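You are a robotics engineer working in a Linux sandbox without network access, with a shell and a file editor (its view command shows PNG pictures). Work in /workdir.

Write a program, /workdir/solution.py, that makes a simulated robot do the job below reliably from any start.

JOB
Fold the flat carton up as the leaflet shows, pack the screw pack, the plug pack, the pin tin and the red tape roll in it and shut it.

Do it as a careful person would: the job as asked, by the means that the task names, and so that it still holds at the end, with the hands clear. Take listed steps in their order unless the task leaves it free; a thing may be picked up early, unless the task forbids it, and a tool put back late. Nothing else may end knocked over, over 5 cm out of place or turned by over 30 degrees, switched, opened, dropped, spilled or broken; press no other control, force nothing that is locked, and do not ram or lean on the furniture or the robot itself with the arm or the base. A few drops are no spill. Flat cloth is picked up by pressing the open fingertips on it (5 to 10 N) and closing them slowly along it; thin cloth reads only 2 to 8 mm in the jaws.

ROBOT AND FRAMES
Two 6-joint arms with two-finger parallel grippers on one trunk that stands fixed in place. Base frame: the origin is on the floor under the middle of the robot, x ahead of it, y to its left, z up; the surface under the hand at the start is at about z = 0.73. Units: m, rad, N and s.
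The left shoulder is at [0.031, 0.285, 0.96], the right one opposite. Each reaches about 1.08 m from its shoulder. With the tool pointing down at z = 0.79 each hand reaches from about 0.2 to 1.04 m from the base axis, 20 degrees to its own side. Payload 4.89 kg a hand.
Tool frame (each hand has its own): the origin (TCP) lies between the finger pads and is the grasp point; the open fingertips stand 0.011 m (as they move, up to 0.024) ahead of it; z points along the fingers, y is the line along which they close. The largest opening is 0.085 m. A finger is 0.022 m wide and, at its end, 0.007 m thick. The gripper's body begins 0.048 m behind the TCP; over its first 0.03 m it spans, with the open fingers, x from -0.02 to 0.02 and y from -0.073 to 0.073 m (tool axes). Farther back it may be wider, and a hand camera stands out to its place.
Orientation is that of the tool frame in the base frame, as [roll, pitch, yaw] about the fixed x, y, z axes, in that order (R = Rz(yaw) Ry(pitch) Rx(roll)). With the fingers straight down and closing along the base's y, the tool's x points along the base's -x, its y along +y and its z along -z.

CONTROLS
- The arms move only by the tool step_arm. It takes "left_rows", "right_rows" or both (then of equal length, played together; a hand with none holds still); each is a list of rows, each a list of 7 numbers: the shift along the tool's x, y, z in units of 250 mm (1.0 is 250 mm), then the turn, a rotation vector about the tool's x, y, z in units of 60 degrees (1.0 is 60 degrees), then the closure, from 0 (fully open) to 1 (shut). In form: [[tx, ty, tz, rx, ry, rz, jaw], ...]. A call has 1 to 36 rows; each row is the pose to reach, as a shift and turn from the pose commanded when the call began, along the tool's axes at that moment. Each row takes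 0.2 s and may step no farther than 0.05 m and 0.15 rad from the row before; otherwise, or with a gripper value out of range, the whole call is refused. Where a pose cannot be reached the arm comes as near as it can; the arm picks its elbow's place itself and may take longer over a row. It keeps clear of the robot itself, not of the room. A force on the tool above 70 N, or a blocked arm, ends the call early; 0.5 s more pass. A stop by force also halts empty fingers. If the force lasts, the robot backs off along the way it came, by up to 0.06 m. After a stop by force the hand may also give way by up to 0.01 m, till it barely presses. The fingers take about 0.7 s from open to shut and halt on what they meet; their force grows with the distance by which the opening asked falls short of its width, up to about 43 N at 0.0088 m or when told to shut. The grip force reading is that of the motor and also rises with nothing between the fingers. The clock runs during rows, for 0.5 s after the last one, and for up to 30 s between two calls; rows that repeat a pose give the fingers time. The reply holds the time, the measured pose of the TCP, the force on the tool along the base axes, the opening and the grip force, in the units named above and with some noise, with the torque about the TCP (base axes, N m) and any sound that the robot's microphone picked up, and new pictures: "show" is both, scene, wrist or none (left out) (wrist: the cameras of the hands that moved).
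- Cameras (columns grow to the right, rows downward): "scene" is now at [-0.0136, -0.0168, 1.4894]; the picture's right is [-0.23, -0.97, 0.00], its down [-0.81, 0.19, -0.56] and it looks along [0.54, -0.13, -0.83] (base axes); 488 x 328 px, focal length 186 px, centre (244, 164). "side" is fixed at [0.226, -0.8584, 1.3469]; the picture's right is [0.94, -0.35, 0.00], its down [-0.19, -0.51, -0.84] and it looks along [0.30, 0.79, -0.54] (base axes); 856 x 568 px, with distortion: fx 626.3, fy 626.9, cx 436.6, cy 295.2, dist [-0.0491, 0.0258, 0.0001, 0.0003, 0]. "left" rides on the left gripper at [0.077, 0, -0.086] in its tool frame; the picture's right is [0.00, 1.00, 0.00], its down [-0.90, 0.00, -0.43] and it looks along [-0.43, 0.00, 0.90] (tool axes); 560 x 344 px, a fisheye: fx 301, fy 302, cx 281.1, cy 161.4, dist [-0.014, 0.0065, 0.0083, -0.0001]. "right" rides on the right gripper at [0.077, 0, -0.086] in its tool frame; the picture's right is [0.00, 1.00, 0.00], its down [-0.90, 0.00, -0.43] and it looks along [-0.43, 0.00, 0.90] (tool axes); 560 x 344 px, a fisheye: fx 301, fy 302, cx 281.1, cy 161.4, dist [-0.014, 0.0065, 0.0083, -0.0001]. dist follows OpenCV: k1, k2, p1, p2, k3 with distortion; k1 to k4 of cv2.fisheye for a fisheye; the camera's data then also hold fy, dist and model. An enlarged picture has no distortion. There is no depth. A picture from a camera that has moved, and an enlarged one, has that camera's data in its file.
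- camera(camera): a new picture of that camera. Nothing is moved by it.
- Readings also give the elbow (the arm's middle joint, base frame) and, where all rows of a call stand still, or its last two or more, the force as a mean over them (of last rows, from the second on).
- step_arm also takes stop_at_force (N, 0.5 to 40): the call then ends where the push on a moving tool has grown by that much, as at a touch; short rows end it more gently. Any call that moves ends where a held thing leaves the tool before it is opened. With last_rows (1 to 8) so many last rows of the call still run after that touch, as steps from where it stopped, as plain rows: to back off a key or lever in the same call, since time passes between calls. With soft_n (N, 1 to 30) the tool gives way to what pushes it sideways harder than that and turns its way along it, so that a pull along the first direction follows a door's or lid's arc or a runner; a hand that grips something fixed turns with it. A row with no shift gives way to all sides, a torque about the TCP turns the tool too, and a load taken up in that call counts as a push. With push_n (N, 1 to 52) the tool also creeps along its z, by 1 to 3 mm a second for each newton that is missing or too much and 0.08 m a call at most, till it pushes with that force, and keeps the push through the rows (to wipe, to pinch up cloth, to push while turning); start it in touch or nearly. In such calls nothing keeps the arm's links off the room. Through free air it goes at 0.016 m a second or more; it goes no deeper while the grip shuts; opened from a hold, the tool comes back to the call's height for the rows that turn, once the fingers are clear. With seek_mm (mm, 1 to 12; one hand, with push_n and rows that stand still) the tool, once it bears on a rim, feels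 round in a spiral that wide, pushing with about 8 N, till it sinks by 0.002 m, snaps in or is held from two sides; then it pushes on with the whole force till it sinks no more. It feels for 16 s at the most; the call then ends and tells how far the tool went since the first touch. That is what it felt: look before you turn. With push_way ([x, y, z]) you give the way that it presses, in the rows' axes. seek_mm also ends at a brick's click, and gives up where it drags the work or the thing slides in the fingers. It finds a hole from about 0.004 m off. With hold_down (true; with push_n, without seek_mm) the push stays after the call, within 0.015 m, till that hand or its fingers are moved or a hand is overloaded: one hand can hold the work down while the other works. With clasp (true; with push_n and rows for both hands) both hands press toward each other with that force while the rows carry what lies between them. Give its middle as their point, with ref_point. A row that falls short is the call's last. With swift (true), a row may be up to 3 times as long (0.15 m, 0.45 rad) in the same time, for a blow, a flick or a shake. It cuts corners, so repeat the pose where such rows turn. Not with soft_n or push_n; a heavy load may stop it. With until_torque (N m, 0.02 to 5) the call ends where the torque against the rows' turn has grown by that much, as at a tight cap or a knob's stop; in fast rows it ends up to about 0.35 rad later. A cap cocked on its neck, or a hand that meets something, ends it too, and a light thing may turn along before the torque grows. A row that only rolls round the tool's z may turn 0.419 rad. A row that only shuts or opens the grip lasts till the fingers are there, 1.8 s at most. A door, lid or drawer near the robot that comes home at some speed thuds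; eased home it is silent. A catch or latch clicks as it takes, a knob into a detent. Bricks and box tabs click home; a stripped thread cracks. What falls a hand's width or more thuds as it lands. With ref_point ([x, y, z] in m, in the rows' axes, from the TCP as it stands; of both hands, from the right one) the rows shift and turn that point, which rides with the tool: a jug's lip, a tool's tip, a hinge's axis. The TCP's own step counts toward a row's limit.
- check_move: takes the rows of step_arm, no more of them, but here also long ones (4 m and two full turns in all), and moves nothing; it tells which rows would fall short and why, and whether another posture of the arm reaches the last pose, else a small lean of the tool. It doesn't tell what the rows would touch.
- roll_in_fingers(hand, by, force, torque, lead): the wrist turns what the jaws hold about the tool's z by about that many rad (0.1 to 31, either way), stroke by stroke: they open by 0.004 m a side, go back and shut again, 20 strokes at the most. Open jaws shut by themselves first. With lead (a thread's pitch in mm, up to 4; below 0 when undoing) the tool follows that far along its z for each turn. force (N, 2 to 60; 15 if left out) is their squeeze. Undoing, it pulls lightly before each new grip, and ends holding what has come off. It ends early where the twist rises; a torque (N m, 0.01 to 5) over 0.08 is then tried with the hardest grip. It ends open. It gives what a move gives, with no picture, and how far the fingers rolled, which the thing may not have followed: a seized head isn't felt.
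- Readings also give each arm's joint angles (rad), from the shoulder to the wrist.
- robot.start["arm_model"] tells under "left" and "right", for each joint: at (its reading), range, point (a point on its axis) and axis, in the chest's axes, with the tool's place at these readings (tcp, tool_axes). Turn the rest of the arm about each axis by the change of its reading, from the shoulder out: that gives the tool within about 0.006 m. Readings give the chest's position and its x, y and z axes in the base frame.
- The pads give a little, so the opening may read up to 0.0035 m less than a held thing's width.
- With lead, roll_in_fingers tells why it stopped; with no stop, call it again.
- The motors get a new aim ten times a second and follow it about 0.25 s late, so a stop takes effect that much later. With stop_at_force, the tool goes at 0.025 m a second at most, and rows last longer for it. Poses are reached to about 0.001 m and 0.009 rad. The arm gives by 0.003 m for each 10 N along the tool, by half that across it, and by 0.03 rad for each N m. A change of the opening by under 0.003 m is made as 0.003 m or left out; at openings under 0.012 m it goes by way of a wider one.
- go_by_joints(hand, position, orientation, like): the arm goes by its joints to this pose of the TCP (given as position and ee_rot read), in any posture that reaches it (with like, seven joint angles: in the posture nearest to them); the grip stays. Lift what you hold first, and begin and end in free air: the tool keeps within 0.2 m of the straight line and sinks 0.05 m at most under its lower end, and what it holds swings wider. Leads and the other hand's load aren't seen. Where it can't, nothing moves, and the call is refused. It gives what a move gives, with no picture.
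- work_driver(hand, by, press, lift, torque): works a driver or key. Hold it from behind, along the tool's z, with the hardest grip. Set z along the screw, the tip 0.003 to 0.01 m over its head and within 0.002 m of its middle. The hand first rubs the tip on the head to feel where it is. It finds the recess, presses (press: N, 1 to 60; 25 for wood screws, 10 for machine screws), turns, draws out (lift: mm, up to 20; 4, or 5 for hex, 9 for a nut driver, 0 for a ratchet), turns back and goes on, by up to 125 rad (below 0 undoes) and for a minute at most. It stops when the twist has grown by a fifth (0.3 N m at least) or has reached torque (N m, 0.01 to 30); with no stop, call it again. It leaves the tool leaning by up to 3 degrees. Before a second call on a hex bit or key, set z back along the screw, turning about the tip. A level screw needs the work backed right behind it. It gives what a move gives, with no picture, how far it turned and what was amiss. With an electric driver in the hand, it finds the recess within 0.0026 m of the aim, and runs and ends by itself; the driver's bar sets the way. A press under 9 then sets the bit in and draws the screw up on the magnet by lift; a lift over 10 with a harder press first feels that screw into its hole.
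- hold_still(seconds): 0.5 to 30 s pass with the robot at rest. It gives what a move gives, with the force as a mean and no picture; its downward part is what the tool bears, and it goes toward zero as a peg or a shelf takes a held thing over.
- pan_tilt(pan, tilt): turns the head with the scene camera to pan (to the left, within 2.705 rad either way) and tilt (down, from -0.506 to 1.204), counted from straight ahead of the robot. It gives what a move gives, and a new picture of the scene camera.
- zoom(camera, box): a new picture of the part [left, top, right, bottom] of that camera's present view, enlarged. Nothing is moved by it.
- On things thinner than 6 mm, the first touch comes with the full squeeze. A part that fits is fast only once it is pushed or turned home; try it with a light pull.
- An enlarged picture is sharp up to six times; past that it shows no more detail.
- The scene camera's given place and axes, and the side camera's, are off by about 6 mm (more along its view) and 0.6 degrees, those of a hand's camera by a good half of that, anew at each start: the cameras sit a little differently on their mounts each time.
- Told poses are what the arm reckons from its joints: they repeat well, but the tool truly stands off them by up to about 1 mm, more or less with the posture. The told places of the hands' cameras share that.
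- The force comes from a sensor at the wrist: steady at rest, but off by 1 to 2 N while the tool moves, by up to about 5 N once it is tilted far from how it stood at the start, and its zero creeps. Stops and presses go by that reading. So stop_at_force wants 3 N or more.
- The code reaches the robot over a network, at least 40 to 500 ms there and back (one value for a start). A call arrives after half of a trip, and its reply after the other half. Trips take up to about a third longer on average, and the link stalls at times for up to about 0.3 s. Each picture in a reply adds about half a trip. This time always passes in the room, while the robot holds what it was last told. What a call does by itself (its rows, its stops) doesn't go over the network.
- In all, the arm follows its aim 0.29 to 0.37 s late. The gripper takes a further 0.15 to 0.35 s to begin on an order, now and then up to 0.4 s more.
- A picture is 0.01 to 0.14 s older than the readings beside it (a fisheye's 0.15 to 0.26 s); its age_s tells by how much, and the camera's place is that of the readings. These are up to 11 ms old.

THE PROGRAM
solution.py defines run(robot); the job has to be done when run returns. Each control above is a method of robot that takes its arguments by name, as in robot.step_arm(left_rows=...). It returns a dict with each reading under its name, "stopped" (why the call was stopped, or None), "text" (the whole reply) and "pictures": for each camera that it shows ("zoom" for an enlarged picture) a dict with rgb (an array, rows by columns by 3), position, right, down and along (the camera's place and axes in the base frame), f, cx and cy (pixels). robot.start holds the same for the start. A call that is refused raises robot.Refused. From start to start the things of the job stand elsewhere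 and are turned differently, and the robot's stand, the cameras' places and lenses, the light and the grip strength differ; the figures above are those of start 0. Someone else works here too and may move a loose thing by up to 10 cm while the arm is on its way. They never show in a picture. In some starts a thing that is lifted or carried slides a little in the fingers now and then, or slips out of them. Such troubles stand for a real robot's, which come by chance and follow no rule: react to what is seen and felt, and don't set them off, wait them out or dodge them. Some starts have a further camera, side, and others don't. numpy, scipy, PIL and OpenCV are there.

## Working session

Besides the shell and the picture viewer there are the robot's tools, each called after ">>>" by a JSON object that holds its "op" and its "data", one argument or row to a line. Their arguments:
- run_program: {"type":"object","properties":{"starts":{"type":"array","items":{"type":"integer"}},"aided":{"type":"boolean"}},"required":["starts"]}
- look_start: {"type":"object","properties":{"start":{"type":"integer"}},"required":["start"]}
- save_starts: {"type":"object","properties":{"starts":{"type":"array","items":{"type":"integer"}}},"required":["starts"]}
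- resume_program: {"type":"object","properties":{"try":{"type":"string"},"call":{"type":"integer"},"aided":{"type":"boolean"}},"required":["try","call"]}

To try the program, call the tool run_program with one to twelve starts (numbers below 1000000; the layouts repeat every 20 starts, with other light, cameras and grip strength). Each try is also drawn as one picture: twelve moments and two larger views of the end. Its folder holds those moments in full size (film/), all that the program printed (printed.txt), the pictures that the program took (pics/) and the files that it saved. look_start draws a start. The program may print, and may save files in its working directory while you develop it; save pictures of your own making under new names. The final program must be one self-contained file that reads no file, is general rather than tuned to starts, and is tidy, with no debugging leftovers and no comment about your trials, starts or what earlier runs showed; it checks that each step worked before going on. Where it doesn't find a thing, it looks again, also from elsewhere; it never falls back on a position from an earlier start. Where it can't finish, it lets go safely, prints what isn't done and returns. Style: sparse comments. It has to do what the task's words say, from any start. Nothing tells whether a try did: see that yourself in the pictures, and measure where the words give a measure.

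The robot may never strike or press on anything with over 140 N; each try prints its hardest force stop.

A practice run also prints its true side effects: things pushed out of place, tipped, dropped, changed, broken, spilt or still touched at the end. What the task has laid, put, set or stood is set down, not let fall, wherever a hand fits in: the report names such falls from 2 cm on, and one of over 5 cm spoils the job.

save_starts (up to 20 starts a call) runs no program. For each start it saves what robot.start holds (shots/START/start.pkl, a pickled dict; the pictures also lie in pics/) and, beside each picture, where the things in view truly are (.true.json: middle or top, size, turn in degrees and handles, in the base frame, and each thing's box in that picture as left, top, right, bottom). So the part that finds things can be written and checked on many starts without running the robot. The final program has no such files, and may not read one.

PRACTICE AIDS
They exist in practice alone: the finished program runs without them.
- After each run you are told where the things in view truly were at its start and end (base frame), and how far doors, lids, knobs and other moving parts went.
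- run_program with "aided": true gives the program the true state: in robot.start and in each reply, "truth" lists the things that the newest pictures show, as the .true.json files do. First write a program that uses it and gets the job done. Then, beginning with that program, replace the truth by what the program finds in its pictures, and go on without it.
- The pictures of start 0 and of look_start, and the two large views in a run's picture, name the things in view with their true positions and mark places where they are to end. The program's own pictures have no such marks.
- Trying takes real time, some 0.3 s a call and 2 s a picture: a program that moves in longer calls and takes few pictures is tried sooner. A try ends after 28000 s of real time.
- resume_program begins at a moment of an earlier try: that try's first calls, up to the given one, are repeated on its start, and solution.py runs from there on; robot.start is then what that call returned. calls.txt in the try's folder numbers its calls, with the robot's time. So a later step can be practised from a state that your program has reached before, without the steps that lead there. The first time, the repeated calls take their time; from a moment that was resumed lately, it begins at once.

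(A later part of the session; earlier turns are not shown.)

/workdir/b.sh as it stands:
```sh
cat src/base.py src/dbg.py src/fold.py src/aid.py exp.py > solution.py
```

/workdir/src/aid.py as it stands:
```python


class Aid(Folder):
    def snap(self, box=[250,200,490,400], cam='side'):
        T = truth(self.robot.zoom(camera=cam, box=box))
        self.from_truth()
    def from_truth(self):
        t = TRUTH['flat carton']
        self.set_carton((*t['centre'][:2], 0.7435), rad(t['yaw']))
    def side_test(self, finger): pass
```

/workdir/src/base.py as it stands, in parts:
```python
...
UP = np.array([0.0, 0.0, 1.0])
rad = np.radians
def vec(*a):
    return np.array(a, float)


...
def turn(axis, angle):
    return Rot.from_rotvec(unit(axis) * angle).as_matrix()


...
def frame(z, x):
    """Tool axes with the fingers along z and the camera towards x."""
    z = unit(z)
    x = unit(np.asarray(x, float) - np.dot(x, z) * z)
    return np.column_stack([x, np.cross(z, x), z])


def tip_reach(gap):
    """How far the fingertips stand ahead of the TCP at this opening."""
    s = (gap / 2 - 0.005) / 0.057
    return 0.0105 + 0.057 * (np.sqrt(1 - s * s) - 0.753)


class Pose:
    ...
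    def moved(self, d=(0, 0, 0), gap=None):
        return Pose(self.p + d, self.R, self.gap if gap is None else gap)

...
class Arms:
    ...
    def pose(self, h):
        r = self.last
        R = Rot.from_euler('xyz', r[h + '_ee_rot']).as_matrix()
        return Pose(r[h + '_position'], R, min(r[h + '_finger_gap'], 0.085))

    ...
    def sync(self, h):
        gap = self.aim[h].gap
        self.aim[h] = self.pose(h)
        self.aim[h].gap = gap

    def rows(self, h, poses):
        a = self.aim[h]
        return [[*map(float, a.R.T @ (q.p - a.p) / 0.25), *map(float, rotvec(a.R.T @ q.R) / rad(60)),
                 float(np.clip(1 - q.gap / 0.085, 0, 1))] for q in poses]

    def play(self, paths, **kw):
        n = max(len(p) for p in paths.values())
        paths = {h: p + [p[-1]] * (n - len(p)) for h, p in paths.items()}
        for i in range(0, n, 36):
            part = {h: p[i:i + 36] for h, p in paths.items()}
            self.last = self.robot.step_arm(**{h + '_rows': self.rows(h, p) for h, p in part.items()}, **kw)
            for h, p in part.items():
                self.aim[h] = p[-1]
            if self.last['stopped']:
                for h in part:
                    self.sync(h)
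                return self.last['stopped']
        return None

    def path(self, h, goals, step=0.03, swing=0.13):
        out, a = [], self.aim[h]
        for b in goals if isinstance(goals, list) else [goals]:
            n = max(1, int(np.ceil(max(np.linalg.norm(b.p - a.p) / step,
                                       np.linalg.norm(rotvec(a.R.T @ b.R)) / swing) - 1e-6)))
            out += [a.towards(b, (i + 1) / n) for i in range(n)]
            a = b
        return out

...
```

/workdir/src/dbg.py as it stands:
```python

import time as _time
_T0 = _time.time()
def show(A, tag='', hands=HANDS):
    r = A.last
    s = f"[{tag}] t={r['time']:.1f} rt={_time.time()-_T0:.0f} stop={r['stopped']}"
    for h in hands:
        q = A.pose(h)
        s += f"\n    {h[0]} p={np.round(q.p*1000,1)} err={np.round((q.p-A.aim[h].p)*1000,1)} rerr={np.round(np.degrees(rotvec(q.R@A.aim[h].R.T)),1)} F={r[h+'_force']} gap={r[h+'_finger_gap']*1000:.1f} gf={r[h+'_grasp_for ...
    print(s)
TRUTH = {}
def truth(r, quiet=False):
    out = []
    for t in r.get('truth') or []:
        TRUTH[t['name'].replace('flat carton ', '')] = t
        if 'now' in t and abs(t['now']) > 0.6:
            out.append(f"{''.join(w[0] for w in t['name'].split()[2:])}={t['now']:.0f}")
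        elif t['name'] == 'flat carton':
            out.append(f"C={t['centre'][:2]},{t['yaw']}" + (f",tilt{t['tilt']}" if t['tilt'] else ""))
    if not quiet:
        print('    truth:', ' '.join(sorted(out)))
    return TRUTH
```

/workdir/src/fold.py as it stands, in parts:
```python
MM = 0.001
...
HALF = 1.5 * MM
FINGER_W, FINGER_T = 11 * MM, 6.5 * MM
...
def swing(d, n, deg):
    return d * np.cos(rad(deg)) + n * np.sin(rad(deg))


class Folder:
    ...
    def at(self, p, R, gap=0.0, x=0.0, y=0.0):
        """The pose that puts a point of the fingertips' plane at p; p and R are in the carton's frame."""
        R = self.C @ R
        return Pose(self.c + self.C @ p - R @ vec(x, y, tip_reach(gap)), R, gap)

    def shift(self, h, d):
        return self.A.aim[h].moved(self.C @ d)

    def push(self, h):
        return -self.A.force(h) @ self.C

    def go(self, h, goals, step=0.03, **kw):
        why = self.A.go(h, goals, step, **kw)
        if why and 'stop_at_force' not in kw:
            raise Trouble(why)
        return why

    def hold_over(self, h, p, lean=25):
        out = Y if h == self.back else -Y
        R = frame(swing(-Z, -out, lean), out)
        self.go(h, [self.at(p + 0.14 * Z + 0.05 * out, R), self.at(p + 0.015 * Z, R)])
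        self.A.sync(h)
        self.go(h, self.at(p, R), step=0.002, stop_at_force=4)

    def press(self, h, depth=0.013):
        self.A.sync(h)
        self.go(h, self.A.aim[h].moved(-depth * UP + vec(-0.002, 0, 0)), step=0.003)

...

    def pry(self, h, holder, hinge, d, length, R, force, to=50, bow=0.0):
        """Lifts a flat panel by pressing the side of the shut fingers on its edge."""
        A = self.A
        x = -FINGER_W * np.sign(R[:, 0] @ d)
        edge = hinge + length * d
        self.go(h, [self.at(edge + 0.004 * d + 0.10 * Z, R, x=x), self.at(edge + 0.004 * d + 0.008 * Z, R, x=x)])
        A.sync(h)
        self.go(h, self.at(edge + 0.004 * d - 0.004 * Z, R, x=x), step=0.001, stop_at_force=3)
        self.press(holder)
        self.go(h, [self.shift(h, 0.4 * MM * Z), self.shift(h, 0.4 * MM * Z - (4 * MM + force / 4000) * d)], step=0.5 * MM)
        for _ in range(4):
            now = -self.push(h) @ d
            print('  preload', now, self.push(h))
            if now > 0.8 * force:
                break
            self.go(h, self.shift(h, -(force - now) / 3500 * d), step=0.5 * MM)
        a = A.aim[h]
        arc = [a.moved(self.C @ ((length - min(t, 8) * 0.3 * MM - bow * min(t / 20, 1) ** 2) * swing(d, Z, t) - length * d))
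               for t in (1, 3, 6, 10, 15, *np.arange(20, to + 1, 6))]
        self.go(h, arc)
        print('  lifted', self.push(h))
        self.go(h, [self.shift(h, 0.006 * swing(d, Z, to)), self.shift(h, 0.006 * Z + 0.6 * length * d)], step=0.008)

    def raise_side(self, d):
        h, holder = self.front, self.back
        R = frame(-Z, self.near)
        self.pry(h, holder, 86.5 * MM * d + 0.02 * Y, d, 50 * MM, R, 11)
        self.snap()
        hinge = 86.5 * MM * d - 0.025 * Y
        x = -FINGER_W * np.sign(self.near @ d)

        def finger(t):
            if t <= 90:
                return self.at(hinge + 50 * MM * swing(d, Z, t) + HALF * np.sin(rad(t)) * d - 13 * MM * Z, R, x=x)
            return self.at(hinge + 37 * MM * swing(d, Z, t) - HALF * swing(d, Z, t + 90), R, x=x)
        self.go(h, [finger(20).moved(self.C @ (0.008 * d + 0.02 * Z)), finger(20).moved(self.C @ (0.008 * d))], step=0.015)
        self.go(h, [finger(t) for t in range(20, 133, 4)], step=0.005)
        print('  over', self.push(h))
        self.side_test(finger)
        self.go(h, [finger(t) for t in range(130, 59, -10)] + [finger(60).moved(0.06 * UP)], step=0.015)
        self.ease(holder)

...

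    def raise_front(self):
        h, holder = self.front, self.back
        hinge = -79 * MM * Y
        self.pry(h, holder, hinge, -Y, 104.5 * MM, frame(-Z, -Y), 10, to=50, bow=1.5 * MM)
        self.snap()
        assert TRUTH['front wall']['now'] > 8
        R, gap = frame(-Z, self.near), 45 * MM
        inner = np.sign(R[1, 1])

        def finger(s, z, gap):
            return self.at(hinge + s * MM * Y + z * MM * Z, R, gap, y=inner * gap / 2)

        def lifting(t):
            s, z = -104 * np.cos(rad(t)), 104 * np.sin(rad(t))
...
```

```bash
cd /workdir; python - <<'E'
import re
s=open('src/fold.py').read()
a=s.index("    def pry(self"); b=s.index("    def raise_side")
s=s[:a]+'''    def pry(self, h, holder, hinge, d, length, R, force, rises):
        """Lifts a flat panel by pressing the side of the shut fingers on its edge."""
        A = self.A
        x = -FINGER_W * np.sign(R[:, 0] @ d)
        edge = hinge + length * d
        R = turn(np.cross(d, Z), rad(2)) @ R
        self.go(h, [self.at(edge + 0.004 * d + 0.10 * Z, R, x=x), self.at(edge + 0.004 * d + 0.008 * Z, R, x=x)])
        A.sync(h)
        self.go(h, self.at(edge + 0.004 * d - 0.004 * Z, R, x=x), step=0.001, stop_at_force=3)
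        self.press(holder)
        self.go(h, [self.shift(h, 0.3 * MM * Z)] * 2)
        zero = self.push(h)
        self.go(h, self.shift(h, -4.5 * MM * d), step=0.5 * MM)
        for _ in range(6):
            now = -(self.push(h) - zero) @ d
            print('  preload', now, self.push(h) - zero, self.where(h))
            if now > 0.85 * force:
                break
            self.go(h, self.shift(h, -min((force - now) / 3500, 1.5 * MM) * d), step=0.5 * MM)
        t0, slack = 0, 0
        for rise in rises:
            t = np.degrees(np.arcsin(rise * MM / length))
            step = length * (swing(d, Z, t) - swing(d, Z, t0)) - slack * swing(d, Z, t)
            self.go(h, self.shift(h, step), step=(0.7 + rise / 10) * MM)
            now = -(self.push(h) - zero) @ swing(d, Z, t)
            print('  rise', rise, round(now, 1), np.round(self.push(h) - zero, 1), self.where(h))
            t0, slack = t, np.clip((force - now) / 3500, -MM, 2 * MM) + 0.3 * MM
        self.snap()
        self.go(h, [self.shift(h, 0.006 * swing(d, Z, t)), self.shift(h, 0.006 * Z + 0.4 * length * d)], step=0.008)

    def where(self, h):
        q = self.A.pose(h)
        return np.round((q.p + q.R[:, 2] * tip_reach(q.gap) - self.c) @ self.C * 1000, 1)

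'''+s[b:]
s=s.replace("self.pry(h, holder, hinge, -Y, 104.5 * MM, frame(-Z, -Y), 10, to=50, bow=1.5 * MM)","self.pry(h, holder, hinge, -Y, 104.5 * MM, frame(-Z, -Y), 8, (2, 5, 10, 17, 26, 37, 50, 64))")
s=s.replace("    assert TRUTH['front wall']['now'] > 8","    assert TRUTH['front wall']['now'] > 4")
open('src/fold.py','w').write(s)
E
cat > exp.py <<'E'
def run(robot):
    J = Aid(robot); A=J.A
    J.snap()
    A.aim['left'].gap=A.aim['right'].gap=0
    A.sync(J.back); J.go(J.back, J.shift(J.back,0.01*Z))
    J.hold_over(J.back, 0.03*Y)
    J.raise_front()
    h=J.front
    J.go(h,[A.aim[h].moved(gap=0.03)]*3); J.snap()
    J.go(h,J.shift(h,0.1*Z)); J.snap()
E
sh b.sh
```

```text
(no output)
```

>>> {"op": "resume_program", "data": {
  "try": "015_start0",
  "call": 49,
  "aided": true
}}

```text
start 0: the program crashed; ended at 178 s after 22 calls; force stops 0; side effects: flat box is still touched; picture: runs/019_start0/film.png
truly, at the start (base frame, m): flat carton middle [0.435, -0.019, 0.743], turned 179.0 degrees; screw pack middle [0.62, 0.257, 0.749], turned -106.0 degrees; flat carton inside top [0.435, -0.021, 0.745], turned 179.0 degrees; plug pack middle [0.53, 0.293, 0.752], turned -166.0 degrees; pin tin middle [0.56, -0.468, 0.751], turned -23.0 degrees; red tape roll middle [0.435, -0.402, 0.751], turned -80.0 degrees; flat carton inner wall middle [0.438, 0.142, 0.743], turned to 0.0 degrees (shut 90.0, open 0.0); flat carton left front ear middle [0.549, 0.084, 0.743], turned to -0.0 degrees (shut 90.0, open 0.0); flat carton wall top middle [0.438, 0.114, 0.743], turned to 0.0 degrees (shut 90.0, open 0.0); flat carton left lid wing middle [0.532, -0.227, 0.743], turned to 0.0 degrees (shut 90.0, open 0.0); flat carton front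 wall middle [0.437, 0.085, 0.743], turned to -0.0 degrees (shut 90.0, open 0.0); flat carton left side middle [0.547, -0.021, 0.743], turned to 0.0 degrees (shut 90.0, open 0.0); flat carton lid flap middle [0.429, -0.317, 0.743], turned to 0.0 degrees (shut 90.0, open 0.0); flat carton leaflet middle [0.75, -0.027, 0.863], turned -88.0 degrees; flat carton right front ear middle [0.326, 0.088, 0.743], turned to -0.0 degrees (shut 90.0, open 0.0); flat carton left back ear middle [0.544, -0.125, 0.743], turned to 0.0 degrees (shut 90.0, open 0.0)
truly, at the end (base frame, m): flat carton middle [0.435, -0.019, 0.743], turned 179.0 degrees; screw pack middle [0.622, 0.257, 0.749], turned -104.0 degrees; flat carton inside top [0.435, -0.021, 0.745], turned 179.0 degrees; plug pack middle [0.53, 0.293, 0.752], turned -166.0 degrees; pin tin middle [0.56, -0.468, 0.751], turned -23.0 degrees; red tape roll middle [0.435, -0.402, 0.751], turned -80.0 degrees; flat carton board middle [0.444, -0.091, 0.736], turned -91.0 degrees; flat carton back wall middle [0.433, -0.123, 0.743], turned to 0.2 degrees (shut 90.0, open 0.0); flat carton inner wall middle [0.439, 0.141, 0.744], turned to -0.2 degrees (shut 90.0, open 0.0); flat carton right side middle [0.339, -0.017, 0.767], turned to 67.3 degrees (shut 90.0, open 0.0); flat carton left side middle [0.532, -0.021, 0.767], turned to 66.7 degrees (shut 90.0, open 0.0); flat carton right back ear middle [0.337, -0.121, 0.766], turned to 0.1 degrees (shut 90.0, open 0.0); flat carton left back ear middle [0.529, -0.125, 0.766], turned to 0.1 degrees (shut 90.0, open 0.0); flat carton wall top middle [0.438, 0.113, 0.744], turned to -0.4 degrees (shut 90.0, open 0.0); flat carton right front ear middle [0.368, 0.059, 0.778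], turned to 87.6 degrees (shut 90.0, open 0.0); flat carton front wall middle [0.438, 0.085, 0.744], turned to 0.3 degrees (shut 90.0, open 0.0)
truly, parts that move: flat carton inner wall turns from 90 (shut) to 0 (open) degrees: 0 at the start, -0.2 to 9.7 on the way, -0.2 at the end; flat carton left front ear turns from 90 (shut) to 0 (open) degrees: -0 at the start, -0 to 77.6 on the way, 77.5 at the end; flat carton wall top turns from 90 (shut) to 0 (open) degrees: 0 at the start, -0.4 to 10.5 on the way, -0.4 at the end; flat carton left lid wing turns from 90 (shut) to 0 (open) degrees: 0 at the start, 0 to 0 on the way, 0 at the end; flat carton front wall turns from 90 (shut) to 0 (open) degrees: -0 at the start, -0 to 10.5 on the way, 0.3 at the end; flat carton left side turns from 90 (shut) to 0 (open) degrees: 0 at the start, 0 to 66.7 on the way, 66.7 at the end; flat carton lid flap turns from 90 (shut) to 0 (open) degrees: 0 at the start, 0 to 0 on the way, 0 at the end; flat carton right front ear turns from 90 (shut) to 0 (open) degrees: -0 at the start, -0 to 87.7 on the way, 87.6 at the end
    truth: C=[0.435, -0.019],179.0 lfe=78 ls=67 rfe=88 rs=67
  preload 2.8100449903002667 [ 0.55104188  2.81004499 -1.4       ] [  -0.2 -194.8   -0.5]
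  preload 6.188584266107257 [-0.70811354  6.18858427 -0.6       ] [-1.000e-01 -1.947e+02 -5.000e-01]
  preload 8.995138775120067 [-0.3570412   8.99513878 -0.8       ] [-1.000e-01 -1.945e+02 -5.000e-01]
  rise 2 9.4 [-0.3  9.4  0.5] [  -0.2 -194.7    0.8]
  rise 5 6.1 [-1.5  6.2  1.2] [  -0.  -194.4    4.1]
  rise 10 8.3 [-1.1  8.4  0.1] [-1.000e-01 -1.938e+02  8.900e+00]
  rise 17 8.3 [-0.9  8.4 -0.1] [  -0.3 -192.5   16.3]
  rise 26 8.1 [-0.7  8.2 -0.8] [  -0.2 -190.    25.5]
  rise 37 6.7 [-0.3  6.9 -0.6] [  -0.2 -186.4   35.7]
  rise 50 -0.5 [-0.1 -0.4  0.4] [  -0.4 -177.4   48.5]
  rise 64 -0.0 [-0.5  0.2  0.3] [ 1.000e-01 -1.665e+02  6.170e+01]
    truth: C=[0.435, -0.019],179.0 lfe=78 ls=67 rs=67
    truth: C=[0.435, -0.019],179.0 ls=67 rfe=88 rs=67
Traceback (most recent call last):
  File "solution.py", line 299, in run
    J.raise_front()
    ~~~~~~~~~~~~~^^
  File "solution.py", line 258, in raise_front
    assert TRUTH['front wall']['now'] > 4
           ^^^^^^^^^^^^^^^^^^^^^^^^^^^^^^
AssertionError
```

```bash
cd /workdir; python - <<'E'
s=open('src/fold.py').read()
a=s.index("    def pry(self"); b=s.index("    def where")
s=s[:a]+'''    def pry(self, h, holder, hinge, d, length, out, force=11, to=50):
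        """Lifts a flat panel by pressing the side of the shut fingers on an edge that faces out."""
        A = self.A
        edge = hinge + length * d
        R = turn(np.cross(out, Z), rad(2)) @ frame(-Z, self.near)
        x = -FINGER_W * np.sign(self.near @ out)
        self.go(h, [self.at(edge + 0.004 * out + 0.10 * Z, R, x=x), self.at(edge + 0.004 * out + 0.008 * Z, R, x=x)])
        A.sync(h)
        self.go(h, self.at(edge + 0.004 * out - 0.004 * Z, R, x=x), step=0.001, stop_at_force=3)
        self.press(holder)
        self.go(h, [self.shift(h, 0.3 * MM * Z)] * 2)
        zero = self.push(h)
        self.go(h, self.shift(h, -5.5 * MM * out), step=0.5 * MM)
        for _ in range(6):
            now = -(self.push(h) - zero) @ out
            print('  preload', round(now, 1), self.where(h))
            if now > 0.85 * force:
                break
            self.go(h, self.shift(h, -min((force - now) / 3500, 1.5 * MM) * out), step=0.5 * MM)

        def spot(t):
            return length * swing(d, Z, t) - min(t, 8) * 0.2 * MM * (swing(d, Z, t) if out @ d > 0.5 else out)
        a = A.aim[h]
        for ts in ((1, 3, 6, 10, 15), np.arange(20, to + 1, 6)):
            self.go(h, [a.moved(self.C @ (spot(t) - spot(0))) for t in ts])
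            print('  lifted', np.round(self.push(h) - zero, 1), self.where(h))
        self.snap()
        self.go(h, [self.shift(h, 0.008 * out), self.shift(h, 0.006 * Z + 0.02 * out)], step=0.008)

'''+s[b:]
s=s.replace("self.pry(h, holder, hinge, -Y, 104.5 * MM, frame(-Z, -Y), 8, (2, 5, 10, 17, 26, 37, 50, 64))","self.pry(h, holder, hinge + 87.6 * MM * self.near, -Y, 43 * MM, self.near)\n        self.go(h, self.shift(h, 0.06 * Z))")
s=s.replace("self.pry(h, holder, 86.5 * MM * d + 0.02 * Y, d, 50 * MM, R, 11)","self.pry(h, holder, 86.5 * MM * d + 0.02 * Y, d, 50 * MM, d)")
open('src/fold.py','w').write(s)
E
sed -i 's/0.03\*Y/0.0*Y/' exp.py
sh b.sh
```

```text
(no output)
```

>>> {"op": "resume_program", "data": {
  "try": "015_start0",
  "call": 49,
  "aided": true
}}

```text
start 0: the program crashed; ended at 174 s after 20 calls; force stops 0; side effects: flat box is still touched; picture: runs/020_start0/film.png
truly, at the start (base frame, m): flat carton middle [0.435, -0.019, 0.743], turned 179.0 degrees; screw pack middle [0.62, 0.257, 0.749], turned -106.0 degrees; flat carton inside top [0.435, -0.021, 0.745], turned 179.0 degrees; plug pack middle [0.53, 0.293, 0.752], turned -166.0 degrees; pin tin middle [0.56, -0.468, 0.751], turned -23.0 degrees; red tape roll middle [0.435, -0.402, 0.751], turned -80.0 degrees; flat carton inner wall middle [0.438, 0.142, 0.743], turned to 0.0 degrees (shut 90.0, open 0.0); flat carton left front ear middle [0.549, 0.084, 0.743], turned to -0.0 degrees (shut 90.0, open 0.0); flat carton wall top middle [0.438, 0.114, 0.743], turned to 0.0 degrees (shut 90.0, open 0.0); flat carton left lid wing middle [0.532, -0.227, 0.743], turned to 0.0 degrees (shut 90.0, open 0.0); flat carton front wall middle [0.437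, 0.085, 0.743], turned to -0.0 degrees (shut 90.0, open 0.0); flat carton left side middle [0.547, -0.021, 0.743], turned to 0.0 degrees (shut 90.0, open 0.0); flat carton lid flap middle [0.429, -0.317, 0.743], turned to 0.0 degrees (shut 90.0, open 0.0); flat carton leaflet middle [0.75, -0.027, 0.863], turned -88.0 degrees; flat carton right front ear middle [0.326, 0.088, 0.743], turned to -0.0 degrees (shut 90.0, open 0.0); flat carton left back ear middle [0.544, -0.125, 0.743], turned to 0.0 degrees (shut 90.0, open 0.0)
truly, at the end (base frame, m): flat carton middle [0.437, -0.019, 0.743], turned 178.0 degrees; screw pack middle [0.622, 0.257, 0.749], turned -104.0 degrees; flat carton inside top [0.437, -0.02, 0.745], turned 178.0 degrees; plug pack middle [0.53, 0.294, 0.752], turned -166.0 degrees; pin tin middle [0.56, -0.468, 0.751], turned -23.0 degrees; red tape roll middle [0.435, -0.402, 0.751], turned -80.0 degrees; flat carton board middle [0.444, -0.091, 0.736], turned -91.0 degrees; flat carton right side middle [0.341, -0.015, 0.767], turned to 67.3 degrees (shut 90.0, open 0.0); flat carton back wall middle [0.433, -0.123, 0.743], turned to 0.1 degrees (shut 90.0, open 0.0); flat carton left side middle [0.533, -0.023, 0.767], turned to 66.7 degrees (shut 90.0, open 0.0); flat carton right front ear middle [0.371, 0.061, 0.778], turned to 87.7 degrees (shut 90.0, open 0.0); flat carton left front ear middle [0.511, 0.06, 0.778], turned to 77.5 degrees (shut 90.0, open 0.0); flat carton front wall middle [0.441, 0.086, 0.743], turned to -0.0 degrees (shut 90.0, open 0.0); flat carton right back ear middle [0.337, -0.118, 0.766], turned to 0.1 degrees (shut 90.0, open 0.0); flat carton left back ear middle [0.529, -0.126, 0.766], turned to 0.1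 degrees (shut 90.0, open 0.0); flat carton wall top middle [0.443, 0.114, 0.743], turned to 0.0 degrees (shut 90.0, open 0.0)
truly, parts that move: flat carton inner wall turns from 90 (shut) to 0 (open) degrees: 0 at the start, 0 to 0 on the way, -0 at the end; flat carton left front ear turns from 90 (shut) to 0 (open) degrees: -0 at the start, -0 to 77.6 on the way, 77.5 at the end; flat carton wall top turns from 90 (shut) to 0 (open) degrees: 0 at the start, 0 to 0 on the way, 0 at the end; flat carton left lid wing turns from 90 (shut) to 0 (open) degrees: 0 at the start, 0 to 0 on the way, 0 at the end; flat carton front wall turns from 90 (shut) to 0 (open) degrees: -0 at the start, -0 to 11.6 on the way, -0 at the end; flat carton left side turns from 90 (shut) to 0 (open) degrees: 0 at the start, 0 to 66.7 on the way, 66.7 at the end; flat carton lid flap turns from 90 (shut) to 0 (open) degrees: 0 at the start, 0 to 0 on the way, 0 at the end; flat carton right front ear turns from 90 (shut) to 0 (open) degrees: -0 at the start, -0 to 87.7 on the way, 87.7 at the end
    truth: C=[0.435, -0.019],179.0 lfe=78 ls=67 rfe=88 rs=67
  preload 2.1 [  98.4 -122.2   -0.8]
  preload 7.5 [  98.1 -122.4   -0.7]
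  preload 7.2 [  97.7 -122.6   -0.7]
  preload 9.0 [  97.  -123.2   -0.8]
  preload 9.2 [  96.5 -123.3   -0.8]
  preload 9.5 [  96.4 -123.2   -0.7]
  lifted [-9.4  1.6  3.5] [  94.5 -122.5    7.8]
  lifted [ 0.  -0.1 -0.2] [  90.9 -106.6   32.1]
    truth: C=[0.437, -0.019],178.0 lfe=78 ls=67 rfe=88 rs=67
    truth: C=[0.437, -0.019],178.0 lfe=78 ls=67 rfe=88 rs=67
Traceback (most recent call last):
  File "solution.py", line 299, in run
    J.raise_front()
    ~~~~~~~~~~~~~^^
  File "solution.py", line 258, in raise_front
    assert TRUTH['front wall']['now'] > 4
           ^^^^^^^^^^^^^^^^^^^^^^^^^^^^^^
AssertionError
```

```bash
cd /workdir
python - <<'E'
s=open('src/fold.py').read()
a=s.index("    def pry(self"); b=s.index("    def where")
s=s[:a]+'''    def pry(self, h, holder, hinge, d, length, force, rise, to):
        """Lifts the edge of a flat panel by friction, then walks the fingers down past it."""
        A, gap = self.A, 20 * MM
        edge = hinge + length * d
        R = frame(-Z, d if abs(d[1]) > 0.5 else self.near)
        x = -FINGER_W * np.sign(R[:, 0] @ d)
        self.go(h, [self.at(edge + 0.004 * d + 0.10 * Z, R, gap, x), self.at(edge + 0.004 * d + 0.008 * Z, R, gap, x)])
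        A.sync(h)
        self.go(h, self.at(edge + 0.004 * d - 0.005 * Z, R, gap, x), step=0.001, stop_at_force=3)
        self.press(holder)
        self.go(h, [self.shift(h, 0.3 * MM * Z)] * 2)
        zero = self.push(h)
        self.go(h, self.shift(h, -5.5 * MM * d), step=0.5 * MM)
        for _ in range(6):
            now = -(self.push(h) - zero) @ d
            print('  preload', round(now, 1), self.where(h))
            if now > 0.85 * force:
                break
            self.go(h, self.shift(h, -min((force - now) / 3500, 1.5 * MM) * d), step=0.5 * MM)
        t = np.degrees(np.arcsin(rise / length))
        self.go(h, [self.shift(h, length * (swing(d, Z, k * t) - d) - k * MM * d) for k in (0.1, 0.3, 0.6, 1)])
        print('  lifted', np.round(self.push(h) - zero, 1), self.where(h))
        ey, ex = A.aim[h].R[:, 1], self.C @ d
        side = np.sign(np.cross(UP, ex) @ ey)
        for corner, axis, deg in ((1, UP, 4), (1, ex, 12), (1, UP, -4), (-1, UP, -4), (-1, ex, -12), (-1, UP, 4)):
            a = A.aim[h]
            p = a.p + a.R @ vec(x, corner * (gap / 2 + FINGER_T), tip_reach(gap))
            Q = turn(axis, side * rad(deg))
            self.go(h, Pose(p + Q @ (a.p - p), Q @ a.R, gap), swing=0.05)
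            print('  walk', np.round(self.push(h) - zero, 1), self.where(h))
        self.snap()
        a = A.aim[h]
        self.go(h, [a.moved(self.C @ (length * (swing(d, Z, k) - swing(d, Z, t)))) for k in np.linspace(t, to, 12)])
        print('  raised', np.round(self.push(h) - zero, 1), self.where(h))
        self.snap()

'''+s[b:]
s=s.replace("self.pry(h, holder, hinge + 87.6 * MM * self.near, -Y, 43 * MM, self.near)\n        self.go(h, self.shift(h, 0.06 * Z))","self.pry(h, holder, hinge, -Y, 104.5 * MM, 9, 14 * MM, 60)\n        self.go(h, self.shift(h, -0.06 * Y))")
open('src/fold.py','w').write(s)
E
sed -i 's/0.0\*Y/0.03*Y/' exp.py
sh b.sh
```

```text
(no output)
```

>>> {"op": "resume_program", "data": {
  "try": "015_start0",
  "call": 49,
  "aided": true
}}

```text
start 0: the program crashed; ended at 199 s after 32 calls; force stops 1, the hardest at 72 N; side effects: flat box is still touched; flat box inner is still touched; picture: runs/021_start0/film.png
truly, at the start (base frame, m): flat carton middle [0.435, -0.019, 0.743], turned 179.0 degrees; screw pack middle [0.62, 0.257, 0.749], turned -106.0 degrees; flat carton inside top [0.435, -0.021, 0.745], turned 179.0 degrees; plug pack middle [0.53, 0.293, 0.752], turned -166.0 degrees; pin tin middle [0.56, -0.468, 0.751], turned -23.0 degrees; red tape roll middle [0.435, -0.402, 0.751], turned -80.0 degrees; flat carton inner wall middle [0.438, 0.142, 0.743], turned to 0.0 degrees (shut 90.0, open 0.0); flat carton left front ear middle [0.549, 0.084, 0.743], turned to -0.0 degrees (shut 90.0, open 0.0); flat carton wall top middle [0.438, 0.114, 0.743], turned to 0.0 degrees (shut 90.0, open 0.0); flat carton left lid wing middle [0.532, -0.227, 0.743], turned to 0.0 degrees (shut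 90.0, open 0.0); flat carton front wall middle [0.437, 0.085, 0.743], turned to -0.0 degrees (shut 90.0, open 0.0); flat carton left side middle [0.547, -0.021, 0.743], turned to 0.0 degrees (shut 90.0, open 0.0); flat carton lid flap middle [0.429, -0.317, 0.743], turned to 0.0 degrees (shut 90.0, open 0.0); flat carton leaflet middle [0.75, -0.027, 0.863], turned -88.0 degrees; flat carton right front ear middle [0.326, 0.088, 0.743], turned to -0.0 degrees (shut 90.0, open 0.0); flat carton left back ear middle [0.544, -0.125, 0.743], turned to 0.0 degrees (shut 90.0, open 0.0)
truly, at the end (base frame, m): flat carton middle [0.436, -0.019, 0.743], turned 179.0 degrees; screw pack middle [0.622, 0.257, 0.749], turned -104.0 degrees; flat carton inside top [0.436, -0.02, 0.745], turned 179.0 degrees; plug pack middle [0.53, 0.294, 0.752], turned -166.0 degrees; pin tin middle [0.56, -0.468, 0.751], turned -23.0 degrees; red tape roll middle [0.435, -0.402, 0.751], turned -80.0 degrees; flat carton inner wall middle [0.437, 0.021, 0.798], turned to 17.1 degrees (shut 90.0, open 0.0); flat carton wall top middle [0.437, 0.048, 0.794], turned to 57.1 degrees (shut 90.0, open 0.0); flat carton board middle [0.444, -0.091, 0.736], turned -91.0 degrees; flat carton front wall middle [0.437, 0.056, 0.768], turned to 100.1 degrees (shut 90.0, open 0.0); flat carton back wall middle [0.433, -0.123, 0.744], turned to 0.1 degrees (shut 90.0, open 0.0); flat carton left front ear middle [0.514, 0.031, 0.772], turned to 146.1 degrees (shut 90.0, open 0.0); flat carton right front ear middle [0.36, 0.034, 0.772], turned to 146.1 degrees (shut 90.0, open 0.0); flat carton right side middle [0.343, -0.017, 0.768], turned to 74.9 degrees (shut 90.0, open 0.0); flat carton left side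 middle [0.529, -0.021, 0.768], turned to 74.9 degrees (shut 90.0, open 0.0); flat carton right back ear middle [0.341, -0.12, 0.768], turned to 0.1 degrees (shut 90.0, open 0.0)
truly, parts that move: flat carton inner wall turns from 90 (shut) to 0 (open) degrees: 0 at the start, 0 to 17.7 on the way, 17.1 at the end; flat carton left front ear turns from 90 (shut) to 0 (open) degrees: -0 at the start, -0 to 146.1 on the way, 146.1 at the end; flat carton wall top turns from 90 (shut) to 0 (open) degrees: 0 at the start, 0 to 57.1 on the way, 57.1 at the end; flat carton left lid wing turns from 90 (shut) to 0 (open) degrees: 0 at the start, 0 to 0 on the way, 0 at the end; flat carton front wall turns from 90 (shut) to 0 (open) degrees: -0 at the start, -0 to 102.5 on the way, 100.1 at the end; flat carton left side turns from 90 (shut) to 0 (open) degrees: 0 at the start, 0 to 74.9 on the way, 74.9 at the end; flat carton lid flap turns from 90 (shut) to 0 (open) degrees: 0 at the start, 0 to 0 on the way, 0 at the end; flat carton right front ear turns from 90 (shut) to 0 (open) degrees: -0 at the start, -0 to 146.3 on the way, 146.1 at the end
    truth: C=[0.435, -0.019],179.0 lfe=78 ls=67 rfe=88 rs=67
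  preload 3.3 [   0.  -194.7   -1.1]
  preload 9.7 [   0.  -194.5   -1.1]
  lifted [ 1.1  9.4 -0.4] [ 1.000e-01 -1.933e+02  1.290e+01]
  walk [ 0.3  6.8 -0.2] [  -0.7 -193.6   12.9]
  walk [-1.3  8.2 -0.7] [  -0.9 -193.8   10.1]
  walk [-0.3 10.4 -0.4] [  -0.  -193.1    9.7]
  walk [-0.4  8.7 -0.4] [   0.8 -194.     9.4]
  walk [-1.9  7.8 -0.7] [   1.6 -194.     6.4]
  walk [-1. 11. -1.] [   0.3 -192.8    6.4]
    truth: C=[0.435, -0.019],179.0 fw=3 iw=4 lfe=78 ls=67 rs=67 wt=4
  raised [-1.6  2.8 -2.1] [   0.5 -139.4   84. ]
    truth: C=[0.435, -0.02],179.0 fw=50 iw=11 lfe=78 ls=67 rs=67 wt=12
    truth: C=[0.435, -0.02],179.0 fw=20 ls=67 rfe=88 rs=67
  up [ 0.58594669  0.8103496  -0.5       ]
    truth: C=[0.435, -0.019],179.0 fw=85 iw=6 lfe=87 ls=67 rfe=88 rs=67 wt=6
  roll 45 [ 0.77369955  1.51373347 -2.6       ] 0.0459 0.0 []
    truth: C=[0.435, -0.019],179.0 fw=99 iw=13 lfe=114 ls=66 rfe=116 rs=67 wt=15
  roll 90 [-1.18411007 -0.92080581 -9.3       ] 0.0465 2.0 []
    truth: C=[0.435, -0.019],179.0 fw=102 iw=13 lfe=137 ls=68 rfe=137 rs=68 wt=48
  roll 120 [ -6.56859256 -13.31666594 -37.4       ] 0.0436 12.8 []
    truth: C=[0.435, -0.019],179.0 fw=102 iw=18 lfe=146 ls=73 rfe=146 rs=73 wt=53
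Traceback (most recent call last):
  File "solution.py", line 306, in run
    J.raise_front()
    ~~~~~~~~~~~~~^^
  File "solution.py", line 287, in raise_front
    self.go(h, [rolling(t) for t in np.linspace(a, b, 10)], step=0.01)
    ~~~~~~~^^^^^^^^^^^^^^^^^^^^^^^^^^^^^^^^^^^^^^^^^^^^^^^^^^^^^^^^^^^
  File "solution.py", line 167, in go
    raise Trouble(why)
<run_path>.Trouble: stopped in row 10 (left hand): the force on the tool passed its limit at 72 N (the readings are from after the stop); the commanded pose is now the measured one
```

```bash
cd /workdir
python - <<'E'
s=open('src/fold.py').read()
a=s.index("    def raise_front")
s=s[:a]+'''    def chain(self, f, wt, iw, r, stretch=0.0):
        """A point of the inner wall and its direction, for these angles of the three front creases."""
        e = swing(-Y, Z, f + wt + iw)
        return (-79 * Y + (50 + stretch) * swing(-Y, Z, f) + 7 * swing(-Y, Z, f + wt) + r * e) * MM, e

    def raise_front(self):
        h = self.front
        self.pry(h, self.back, -79 * MM * Y, -Y, 104.5 * MM, 9, 14 * MM, 60)
        R = frame(-Z, -Y)
        self.go(h, [self.at(-79 * MM * Y + 0.104 * swing(-Y, Z, t) - 0.012 * Z, R, 0.02, -FINGER_W) for t in (*range(66, 101, 4), 80, 60, 45)])
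        self.go(h, self.shift(h, 0.06 * Z - 0.02 * Y))
        self.snap()

    def crease_inner(self):
        h = self.front

        def grip(f, iw, gap, r=14):
            p, e = self.chain(f, 5, iw, r, 1.0)
            return self.at(p, frame(-e, self.near), gap)
        self.go(h, [grip(47, 15, 0.05, 90), grip(47, 15, 0.05)])
        self.go(h, [grip(47, 15, 0.007)] * 3)
        self.snap()
        for a, b in ((0, 0.5), (0.5, 1)):
            self.go(h, [grip(47 - 35 * k, 15 + 108 * k, 0.007) for k in np.linspace(a, b, 10)])
            print('  crease', self.push(h))
            self.snap()
        self.go(h, [grip(12 + 23 * k, 123 - 55 * k, 0.007) for k in np.linspace(0, 1, 8)])
        self.go(h, [grip(35, 68, 0.03)] * 2 + [grip(35, 68, 0.03, 80)])
        self.snap()

    def roll(self):
        h, R = self.front, frame(-Z, self.near)
        inner = np.sign(R[1, 1])

        def finger(f, wt, iw, gap=0.05):
            p, e = self.chain(f, wt, iw, 38)
            p = p + HALF * np.cross(X, e)
            return self.at(p, R, gap, y=inner * (gap / 2 + FINGER_T * np.clip((190 - f - wt - iw) / 20, 0, 1)))
        start = finger(35, 0, 60)
        self.go(h, [start.moved(0.03 * UP), start])
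        last = (35, 0, 60, 0.05)
        for now in ((60, 5, 85, 0.05), (75, 10, 95, 0.05), (85, 15, 100, 0.05), (90, 35, 100, 0.038), (90, 60, 100, 0.02), (90, 88, 92, 0.007)):
            self.go(h, [finger(*(np.array(last) + k * (np.array(now) - last))) for k in np.linspace(0.125, 1, 8)])
            last = now
            print('  roll', now, np.round(self.push(h), 1), self.A.last[h + '_finger_gap'], self.A.last[h + '_grasp_force'], [l for l in self.A.last['text'].splitlines() if 'sound' in l or 'click' in l])
            self.snap()
            if np.linalg.norm(self.push(h)) > 25:
                break
'''
open('src/fold.py','w').write(s)
E
cat > exp.py <<'E'
def run(robot):
    J = Aid(robot); A=J.A
    J.snap()
    A.aim['left'].gap=A.aim['right'].gap=0
    A.sync(J.back); J.go(J.back, J.shift(J.back,0.01*Z))
    J.hold_over(J.back, 0.06*Y, 30)
    J.raise_front()
    J.crease_inner()
    J.roll()
    h=J.front
    J.go(h,[A.aim[h].moved(gap=0.04)]*3); J.snap()
    J.go(h,J.shift(h,0.1*Z)); J.snap()
E
sed -i 's/^            print(.  walk.*$//' src/fold.py
sh b.sh; python -c "
import numpy as np
X,Y,Z=np.eye(3); print(np.cross(X,Y), np.cross(X,Z))"
```

```text
[0. 0. 1.] [ 0. -1.  0.]
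```

>>> {"op": "resume_program", "data": {
  "try": "015_start0",
  "call": 49,
  "aided": true
}}

```text
start 0: the program crashed; ended at 196 s after 31 calls; force stops 0; side effects: flat box is still touched; flat box inner is still touched; picture: runs/022_start0/film.png
truly, at the start (base frame, m): flat carton middle [0.435, -0.019, 0.743], turned 179.0 degrees; screw pack middle [0.62, 0.257, 0.749], turned -106.0 degrees; flat carton inside top [0.435, -0.021, 0.745], turned 179.0 degrees; plug pack middle [0.53, 0.293, 0.752], turned -166.0 degrees; pin tin middle [0.56, -0.468, 0.751], turned -23.0 degrees; red tape roll middle [0.435, -0.402, 0.751], turned -80.0 degrees; flat carton inner wall middle [0.438, 0.142, 0.743], turned to 0.0 degrees (shut 90.0, open 0.0); flat carton left front ear middle [0.549, 0.084, 0.743], turned to -0.0 degrees (shut 90.0, open 0.0); flat carton wall top middle [0.438, 0.114, 0.743], turned to 0.0 degrees (shut 90.0, open 0.0); flat carton left lid wing middle [0.532, -0.227, 0.743], turned to 0.0 degrees (shut 90.0, open 0.0); flat carton front wall middle [0.437, 0.085, 0.743], turned to -0.0 degrees (shut 90.0, open 0.0); flat carton left side middle [0.547, -0.021, 0.743], turned to 0.0 degrees (shut 90.0, open 0.0); flat carton lid flap middle [0.429, -0.317, 0.743], turned to 0.0 degrees (shut 90.0, open 0.0); flat carton leaflet middle [0.75, -0.027, 0.863], turned -88.0 degrees; flat carton right front ear middle [0.326, 0.088, 0.743], turned to -0.0 degrees (shut 90.0, open 0.0); flat carton left back ear middle [0.544, -0.125, 0.743], turned to 0.0 degrees (shut 90.0, open 0.0)
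truly, at the end (base frame, m): flat carton middle [0.436, -0.019, 0.743], turned 179.0 degrees; screw pack middle [0.622, 0.257, 0.749], turned -104.0 degrees; flat carton inside top [0.436, -0.021, 0.745], turned 179.0 degrees; plug pack middle [0.53, 0.293, 0.752], turned -166.0 degrees; pin tin middle [0.56, -0.468, 0.751], turned -23.0 degrees; red tape roll middle [0.435, -0.402, 0.751], turned -80.0 degrees; flat carton inner wall middle [0.439, 0.094, 0.803], turned to 68.6 degrees (shut 90.0, open 0.0); flat carton wall top middle [0.439, 0.101, 0.778], turned to 4.0 degrees (shut 90.0, open 0.0); flat carton board middle [0.444, -0.091, 0.736], turned -91.0 degrees; flat carton back wall middle [0.434, -0.124, 0.744], turned to 0.2 degrees (shut 90.0, open 0.0); flat carton front wall middle [0.438, 0.079, 0.76], turned to 39.9 degrees (shut 90.0, open 0.0); flat carton right front ear middle [0.369, 0.059, 0.778], turned to 87.7 degrees (shut 90.0, open 0.0); flat carton left front ear middle [0.508, 0.061, 0.778], turned to 77.6 degrees (shut 90.0, open 0.0); flat carton right back ear middle [0.337, -0.121, 0.767], turned to 0.1 degrees (shut 90.0, open 0.0); flat carton left back ear middle [0.53, -0.125, 0.766], turned to 0.1 degrees (shut 90.0, open 0.0); flat carton right side middle [0.34, -0.017, 0.767], turned to 67.3 degrees (shut 90.0, open 0.0)
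truly, parts that move: flat carton inner wall turns from 90 (shut) to 0 (open) degrees: 0 at the start, 0 to 99.8 on the way, 68.6 at the end; flat carton left front ear turns from 90 (shut) to 0 (open) degrees: -0 at the start, -0 to 77.6 on the way, 77.6 at the end; flat carton wall top turns from 90 (shut) to 0 (open) degrees: 0 at the start, 0 to 13.7 on the way, 4 at the end; flat carton left lid wing turns from 90 (shut) to 0 (open) degrees: 0 at the start, 0 to 0 on the way, -0 at the end; flat carton front wall turns from 90 (shut) to 0 (open) degrees: -0 at the start, -0 to 51.9 on the way, 39.9 at the end; flat carton left side turns from 90 (shut) to 0 (open) degrees: 0 at the start, 0 to 66.7 on the way, 66.7 at the end; flat carton lid flap turns from 90 (shut) to 0 (open) degrees: 0 at the start, 0 to 0 on the way, 0 at the end; flat carton right front ear turns from 90 (shut) to 0 (open) degrees: -0 at the start, -0 to 87.7 on the way, 87.7 at the end
    truth: C=[0.435, -0.019],179.0 lfe=78 ls=67 rfe=88 rs=67
  preload 3.3 [   0.3 -194.6   -1. ]
  preload 9.5 [ 1.000e-01 -1.943e+02 -1.000e+00]
  lifted [ 0.3 10.3 -0.9] [   0.  -192.7   13. ]
    truth: C=[0.436, -0.02],179.0 fw=3 iw=4 lfe=78 ls=67 rs=67 wt=4
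  raised [-0.3  3.1 -1.7] [   1.2 -140.1   83.9]
    truth: C=[0.436, -0.02],179.0 fw=50 iw=11 lfe=78 rfe=88 rs=67 wt=12
    truth: C=[0.436, -0.02],179.0 fw=42 iw=1 ls=67 rs=67 wt=1
    truth: C=[0.436, -0.019],179.0 fw=52 iw=4 lfe=78 rfe=88 rs=67 wt=3
  crease [-1.53293111  1.87353201 -3.8       ]
    truth: C=[0.436, -0.019],179.0 fw=34 iw=48 lfe=78 rfe=88 rs=67 wt=13
  crease [-1.66905989  9.67234403 -7.9       ]
    truth: C=[0.436, -0.019],179.0 fw=25 iw=100 lfe=78 rfe=88 rs=67 wt=13
Traceback (most recent call last):
  File "solution.py", line 324, in run
    J.crease_inner()
    ~~~~~~~~~~~~~~^^
  File "solution.py", line 285, in crease_inner
    self.go(h, [grip(12 + 23 * k, 123 - 55 * k, 0.007) for k in np.linspace(0, 1, 8)])
    ~~~~~~~^^^^^^^^^^^^^^^^^^^^^^^^^^^^^^^^^^^^^^^^^^^^^^^^^^^^^^^^^^^^^^^^^^^^^^^^^^^
  File "solution.py", line 167, in go
    raise Trouble(why)
<run_path>.Trouble: stopped in row 6 (left hand): the held thing left the tool; the commanded pose is now the measured one
```

```bash
cd /workdir; python - <<'E'
s=open('src/base.py').read()
a=s.index("    def play(self"); b=s.index("    def path(self")
s=s[:a]+'''    def play(self, paths, carrying=False, **kw):
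        """Returns why the move was stopped, or None. Card that slides off the fingers is no reason to stop."""
        n = max(len(p) for p in paths.values())
        paths = {h: p + [p[-1]] * (n - len(p)) for h, p in paths.items()}
        i = 0
        while i < n:
            part = {h: p[i:i + 36] for h, p in paths.items()}
            self.last = self.robot.step_arm(**{h + '_rows': self.rows(h, p) for h, p in part.items()}, **kw)
            for h, p in part.items():
                self.aim[h] = p[-1]
            why = self.last['stopped']
            if not why:
                i += 36
                continue
            for h in part:
                self.sync(h)
            row = re.search(r'row (\\d+)', why)
            if carrying or 'left the tool' not in why or not row:
                return why
            i += int(row.group(1)) - 1
            rest = {h: self.path(h, p[i:]) for h, p in paths.items()}
            return self.play(rest, **kw)
        return None

'''+s[b:]
s=s.replace("import numpy as np","import re\n\nimport numpy as np",1)
open('src/base.py','w').write(s)
E
tail -4 runs/022_start0/calls.txt
cat > exp.py <<'E'
def run(robot):
    J = Aid(robot); A=J.A
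    J.snap()
    A.aim['right'].gap=0
    h=J.front
    a=A.aim[h]
    J.go(h,[a.moved(gap=0.03)]*2+[a.moved(-0.06*a.R[:,2],gap=0.03)]); J.snap()
    J.roll()
    J.go(h,[A.aim[h].moved(gap=0.04)]*3); J.snap()
    J.go(h,J.shift(h,0.1*Z)); J.snap()
E
sh b.sh
```

```text
77 190.9 s zoom
78 193.8 s step_arm
79 193.9 s zoom
80 196.2 s step_arm
```

>>> {"op": "resume_program", "data": {
  "try": "022_start0",
  "call": 80,
  "aided": true
}}

```text
start 0: the program ran to its end; ended at 214 s after 15 calls; force stops 0; side effects: flat box is still touched; picture: runs/023_start0/film.png
truly, at the start (base frame, m): flat carton middle [0.435, -0.019, 0.743], turned 179.0 degrees; screw pack middle [0.62, 0.257, 0.749], turned -106.0 degrees; flat carton inside top [0.435, -0.021, 0.745], turned 179.0 degrees; plug pack middle [0.53, 0.293, 0.752], turned -166.0 degrees; pin tin middle [0.56, -0.468, 0.751], turned -23.0 degrees; red tape roll middle [0.435, -0.402, 0.751], turned -80.0 degrees; flat carton inner wall middle [0.438, 0.142, 0.743], turned to 0.0 degrees (shut 90.0, open 0.0); flat carton left front ear middle [0.549, 0.084, 0.743], turned to -0.0 degrees (shut 90.0, open 0.0); flat carton wall top middle [0.438, 0.114, 0.743], turned to 0.0 degrees (shut 90.0, open 0.0); flat carton left lid wing middle [0.532, -0.227, 0.743], turned to 0.0 degrees (shut 90.0, open 0.0); flat carton front wall middle [0.437, 0.085, 0.743], turned to -0.0 degrees (shut 90.0, open 0.0); flat carton left side middle [0.547, -0.021, 0.743], turned to 0.0 degrees (shut 90.0, open 0.0); flat carton lid flap middle [0.429, -0.317, 0.743], turned to 0.0 degrees (shut 90.0, open 0.0); flat carton leaflet middle [0.75, -0.027, 0.863], turned -88.0 degrees; flat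 carton right front ear middle [0.326, 0.088, 0.743], turned to -0.0 degrees (shut 90.0, open 0.0); flat carton left back ear middle [0.544, -0.125, 0.743], turned to 0.0 degrees (shut 90.0, open 0.0)
truly, at the end (base frame, m): flat carton middle [0.436, -0.02, 0.743], turned 179.0 degrees; screw pack middle [0.622, 0.257, 0.749], turned -104.0 degrees; flat carton inside top [0.436, -0.021, 0.745], turned 179.0 degrees; plug pack middle [0.53, 0.293, 0.752], turned -166.0 degrees; pin tin middle [0.56, -0.468, 0.751], turned -23.0 degrees; red tape roll middle [0.435, -0.402, 0.751], turned -80.0 degrees; flat carton board middle [0.444, -0.091, 0.736], turned -91.0 degrees; flat carton back wall middle [0.434, -0.124, 0.743], turned to 0.0 degrees (shut 90.0, open 0.0); flat carton right back ear middle [0.338, -0.121, 0.767], turned to 0.1 degrees (shut 90.0, open 0.0); flat carton left back ear middle [0.53, -0.126, 0.767], turned to 0.1 degrees (shut 90.0, open 0.0); flat carton inner wall middle [0.439, 0.099, 0.806], turned to 51.1 degrees (shut 90.0, open 0.0); flat carton right side middle [0.34, -0.017, 0.767], turned to 67.6 degrees (shut 90.0, open 0.0); flat carton left side middle [0.532, -0.022, 0.767], turned to 68.2 degrees (shut 90.0, open 0.0); flat carton lid middle [0.431, -0.223, 0.744], turned to -0.0 degrees (shut 90.0, open 0.0); flat carton wall top middle [0.439, 0.099, 0.78], turned to 1.5 degrees (shut 90.0, open 0.0); flat carton right front ear middle [0.369, 0.059, 0.778], turned to 87.7 degrees (shut 90.0, open 0.0)
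truly, parts that move: flat carton inner wall turns from 90 (shut) to 0 (open) degrees: 0 at the start, 0 to 99.8 on the way, 51.1 at the end; flat carton left front ear turns from 90 (shut) to 0 (open) degrees: -0 at the start, -0 to 90.3 on the way, 77.6 at the end; flat carton wall top turns from 90 (shut) to 0 (open) degrees: 0 at the start, 0 to 13.7 on the way, 1.5 at the end; flat carton left lid wing turns from 90 (shut) to 0 (open) degrees: 0 at the start, 0 to 0 on the way, -0 at the end; flat carton front wall turns from 90 (shut) to 0 (open) degrees: -0 at the start, -0 to 64.5 on the way, 42.2 at the end; flat carton left side turns from 90 (shut) to 0 (open) degrees: 0 at the start, 0 to 68.2 on the way, 68.2 at the end; flat carton lid flap turns from 90 (shut) to 0 (open) degrees: 0 at the start, 0 to 0 on the way, 0 at the end; flat carton right front ear turns from 90 (shut) to 0 (open) degrees: -0 at the start, -0 to 91.1 on the way, 87.7 at the end
    truth: C=[0.436, -0.019],179.0 fw=40 iw=69 lfe=78 rfe=88 rs=67 wt=4
    truth: C=[0.436, -0.019],179.0 fw=42 iw=51 lfe=78 rfe=88 rs=67 wt=2
  roll (60, 5, 85, 0.05) [ 0.5  0.2 -1.9] 0.0505 0.1 []
    truth: C=[0.436, -0.019],179.0 fw=57 iw=84 lfe=78 rfe=88 rs=67 wt=6
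  roll (75, 10, 95, 0.05) [ 0.4 -0.7 -5. ] 0.0531 1.4 []
    truth: C=[0.436, -0.019],179.0 fw=59 iw=87 lfe=80 rfe=88 rs=67 wt=7
  roll (85, 15, 100, 0.05) [ -5.1   8.8 -23.4] 0.0545 6.0 []
    truth: C=[0.436, -0.019],179.0 fw=62 iw=88 lfe=86 rfe=88 rs=67 wt=7
    truth: C=[0.436, -0.02],179.0 fw=64 iw=88 lfe=90 rfe=91 rs=68 wt=8
    truth: C=[0.436, -0.02],179.0 iw=51 ls=68 rfe=88 rs=68 wt=2
```

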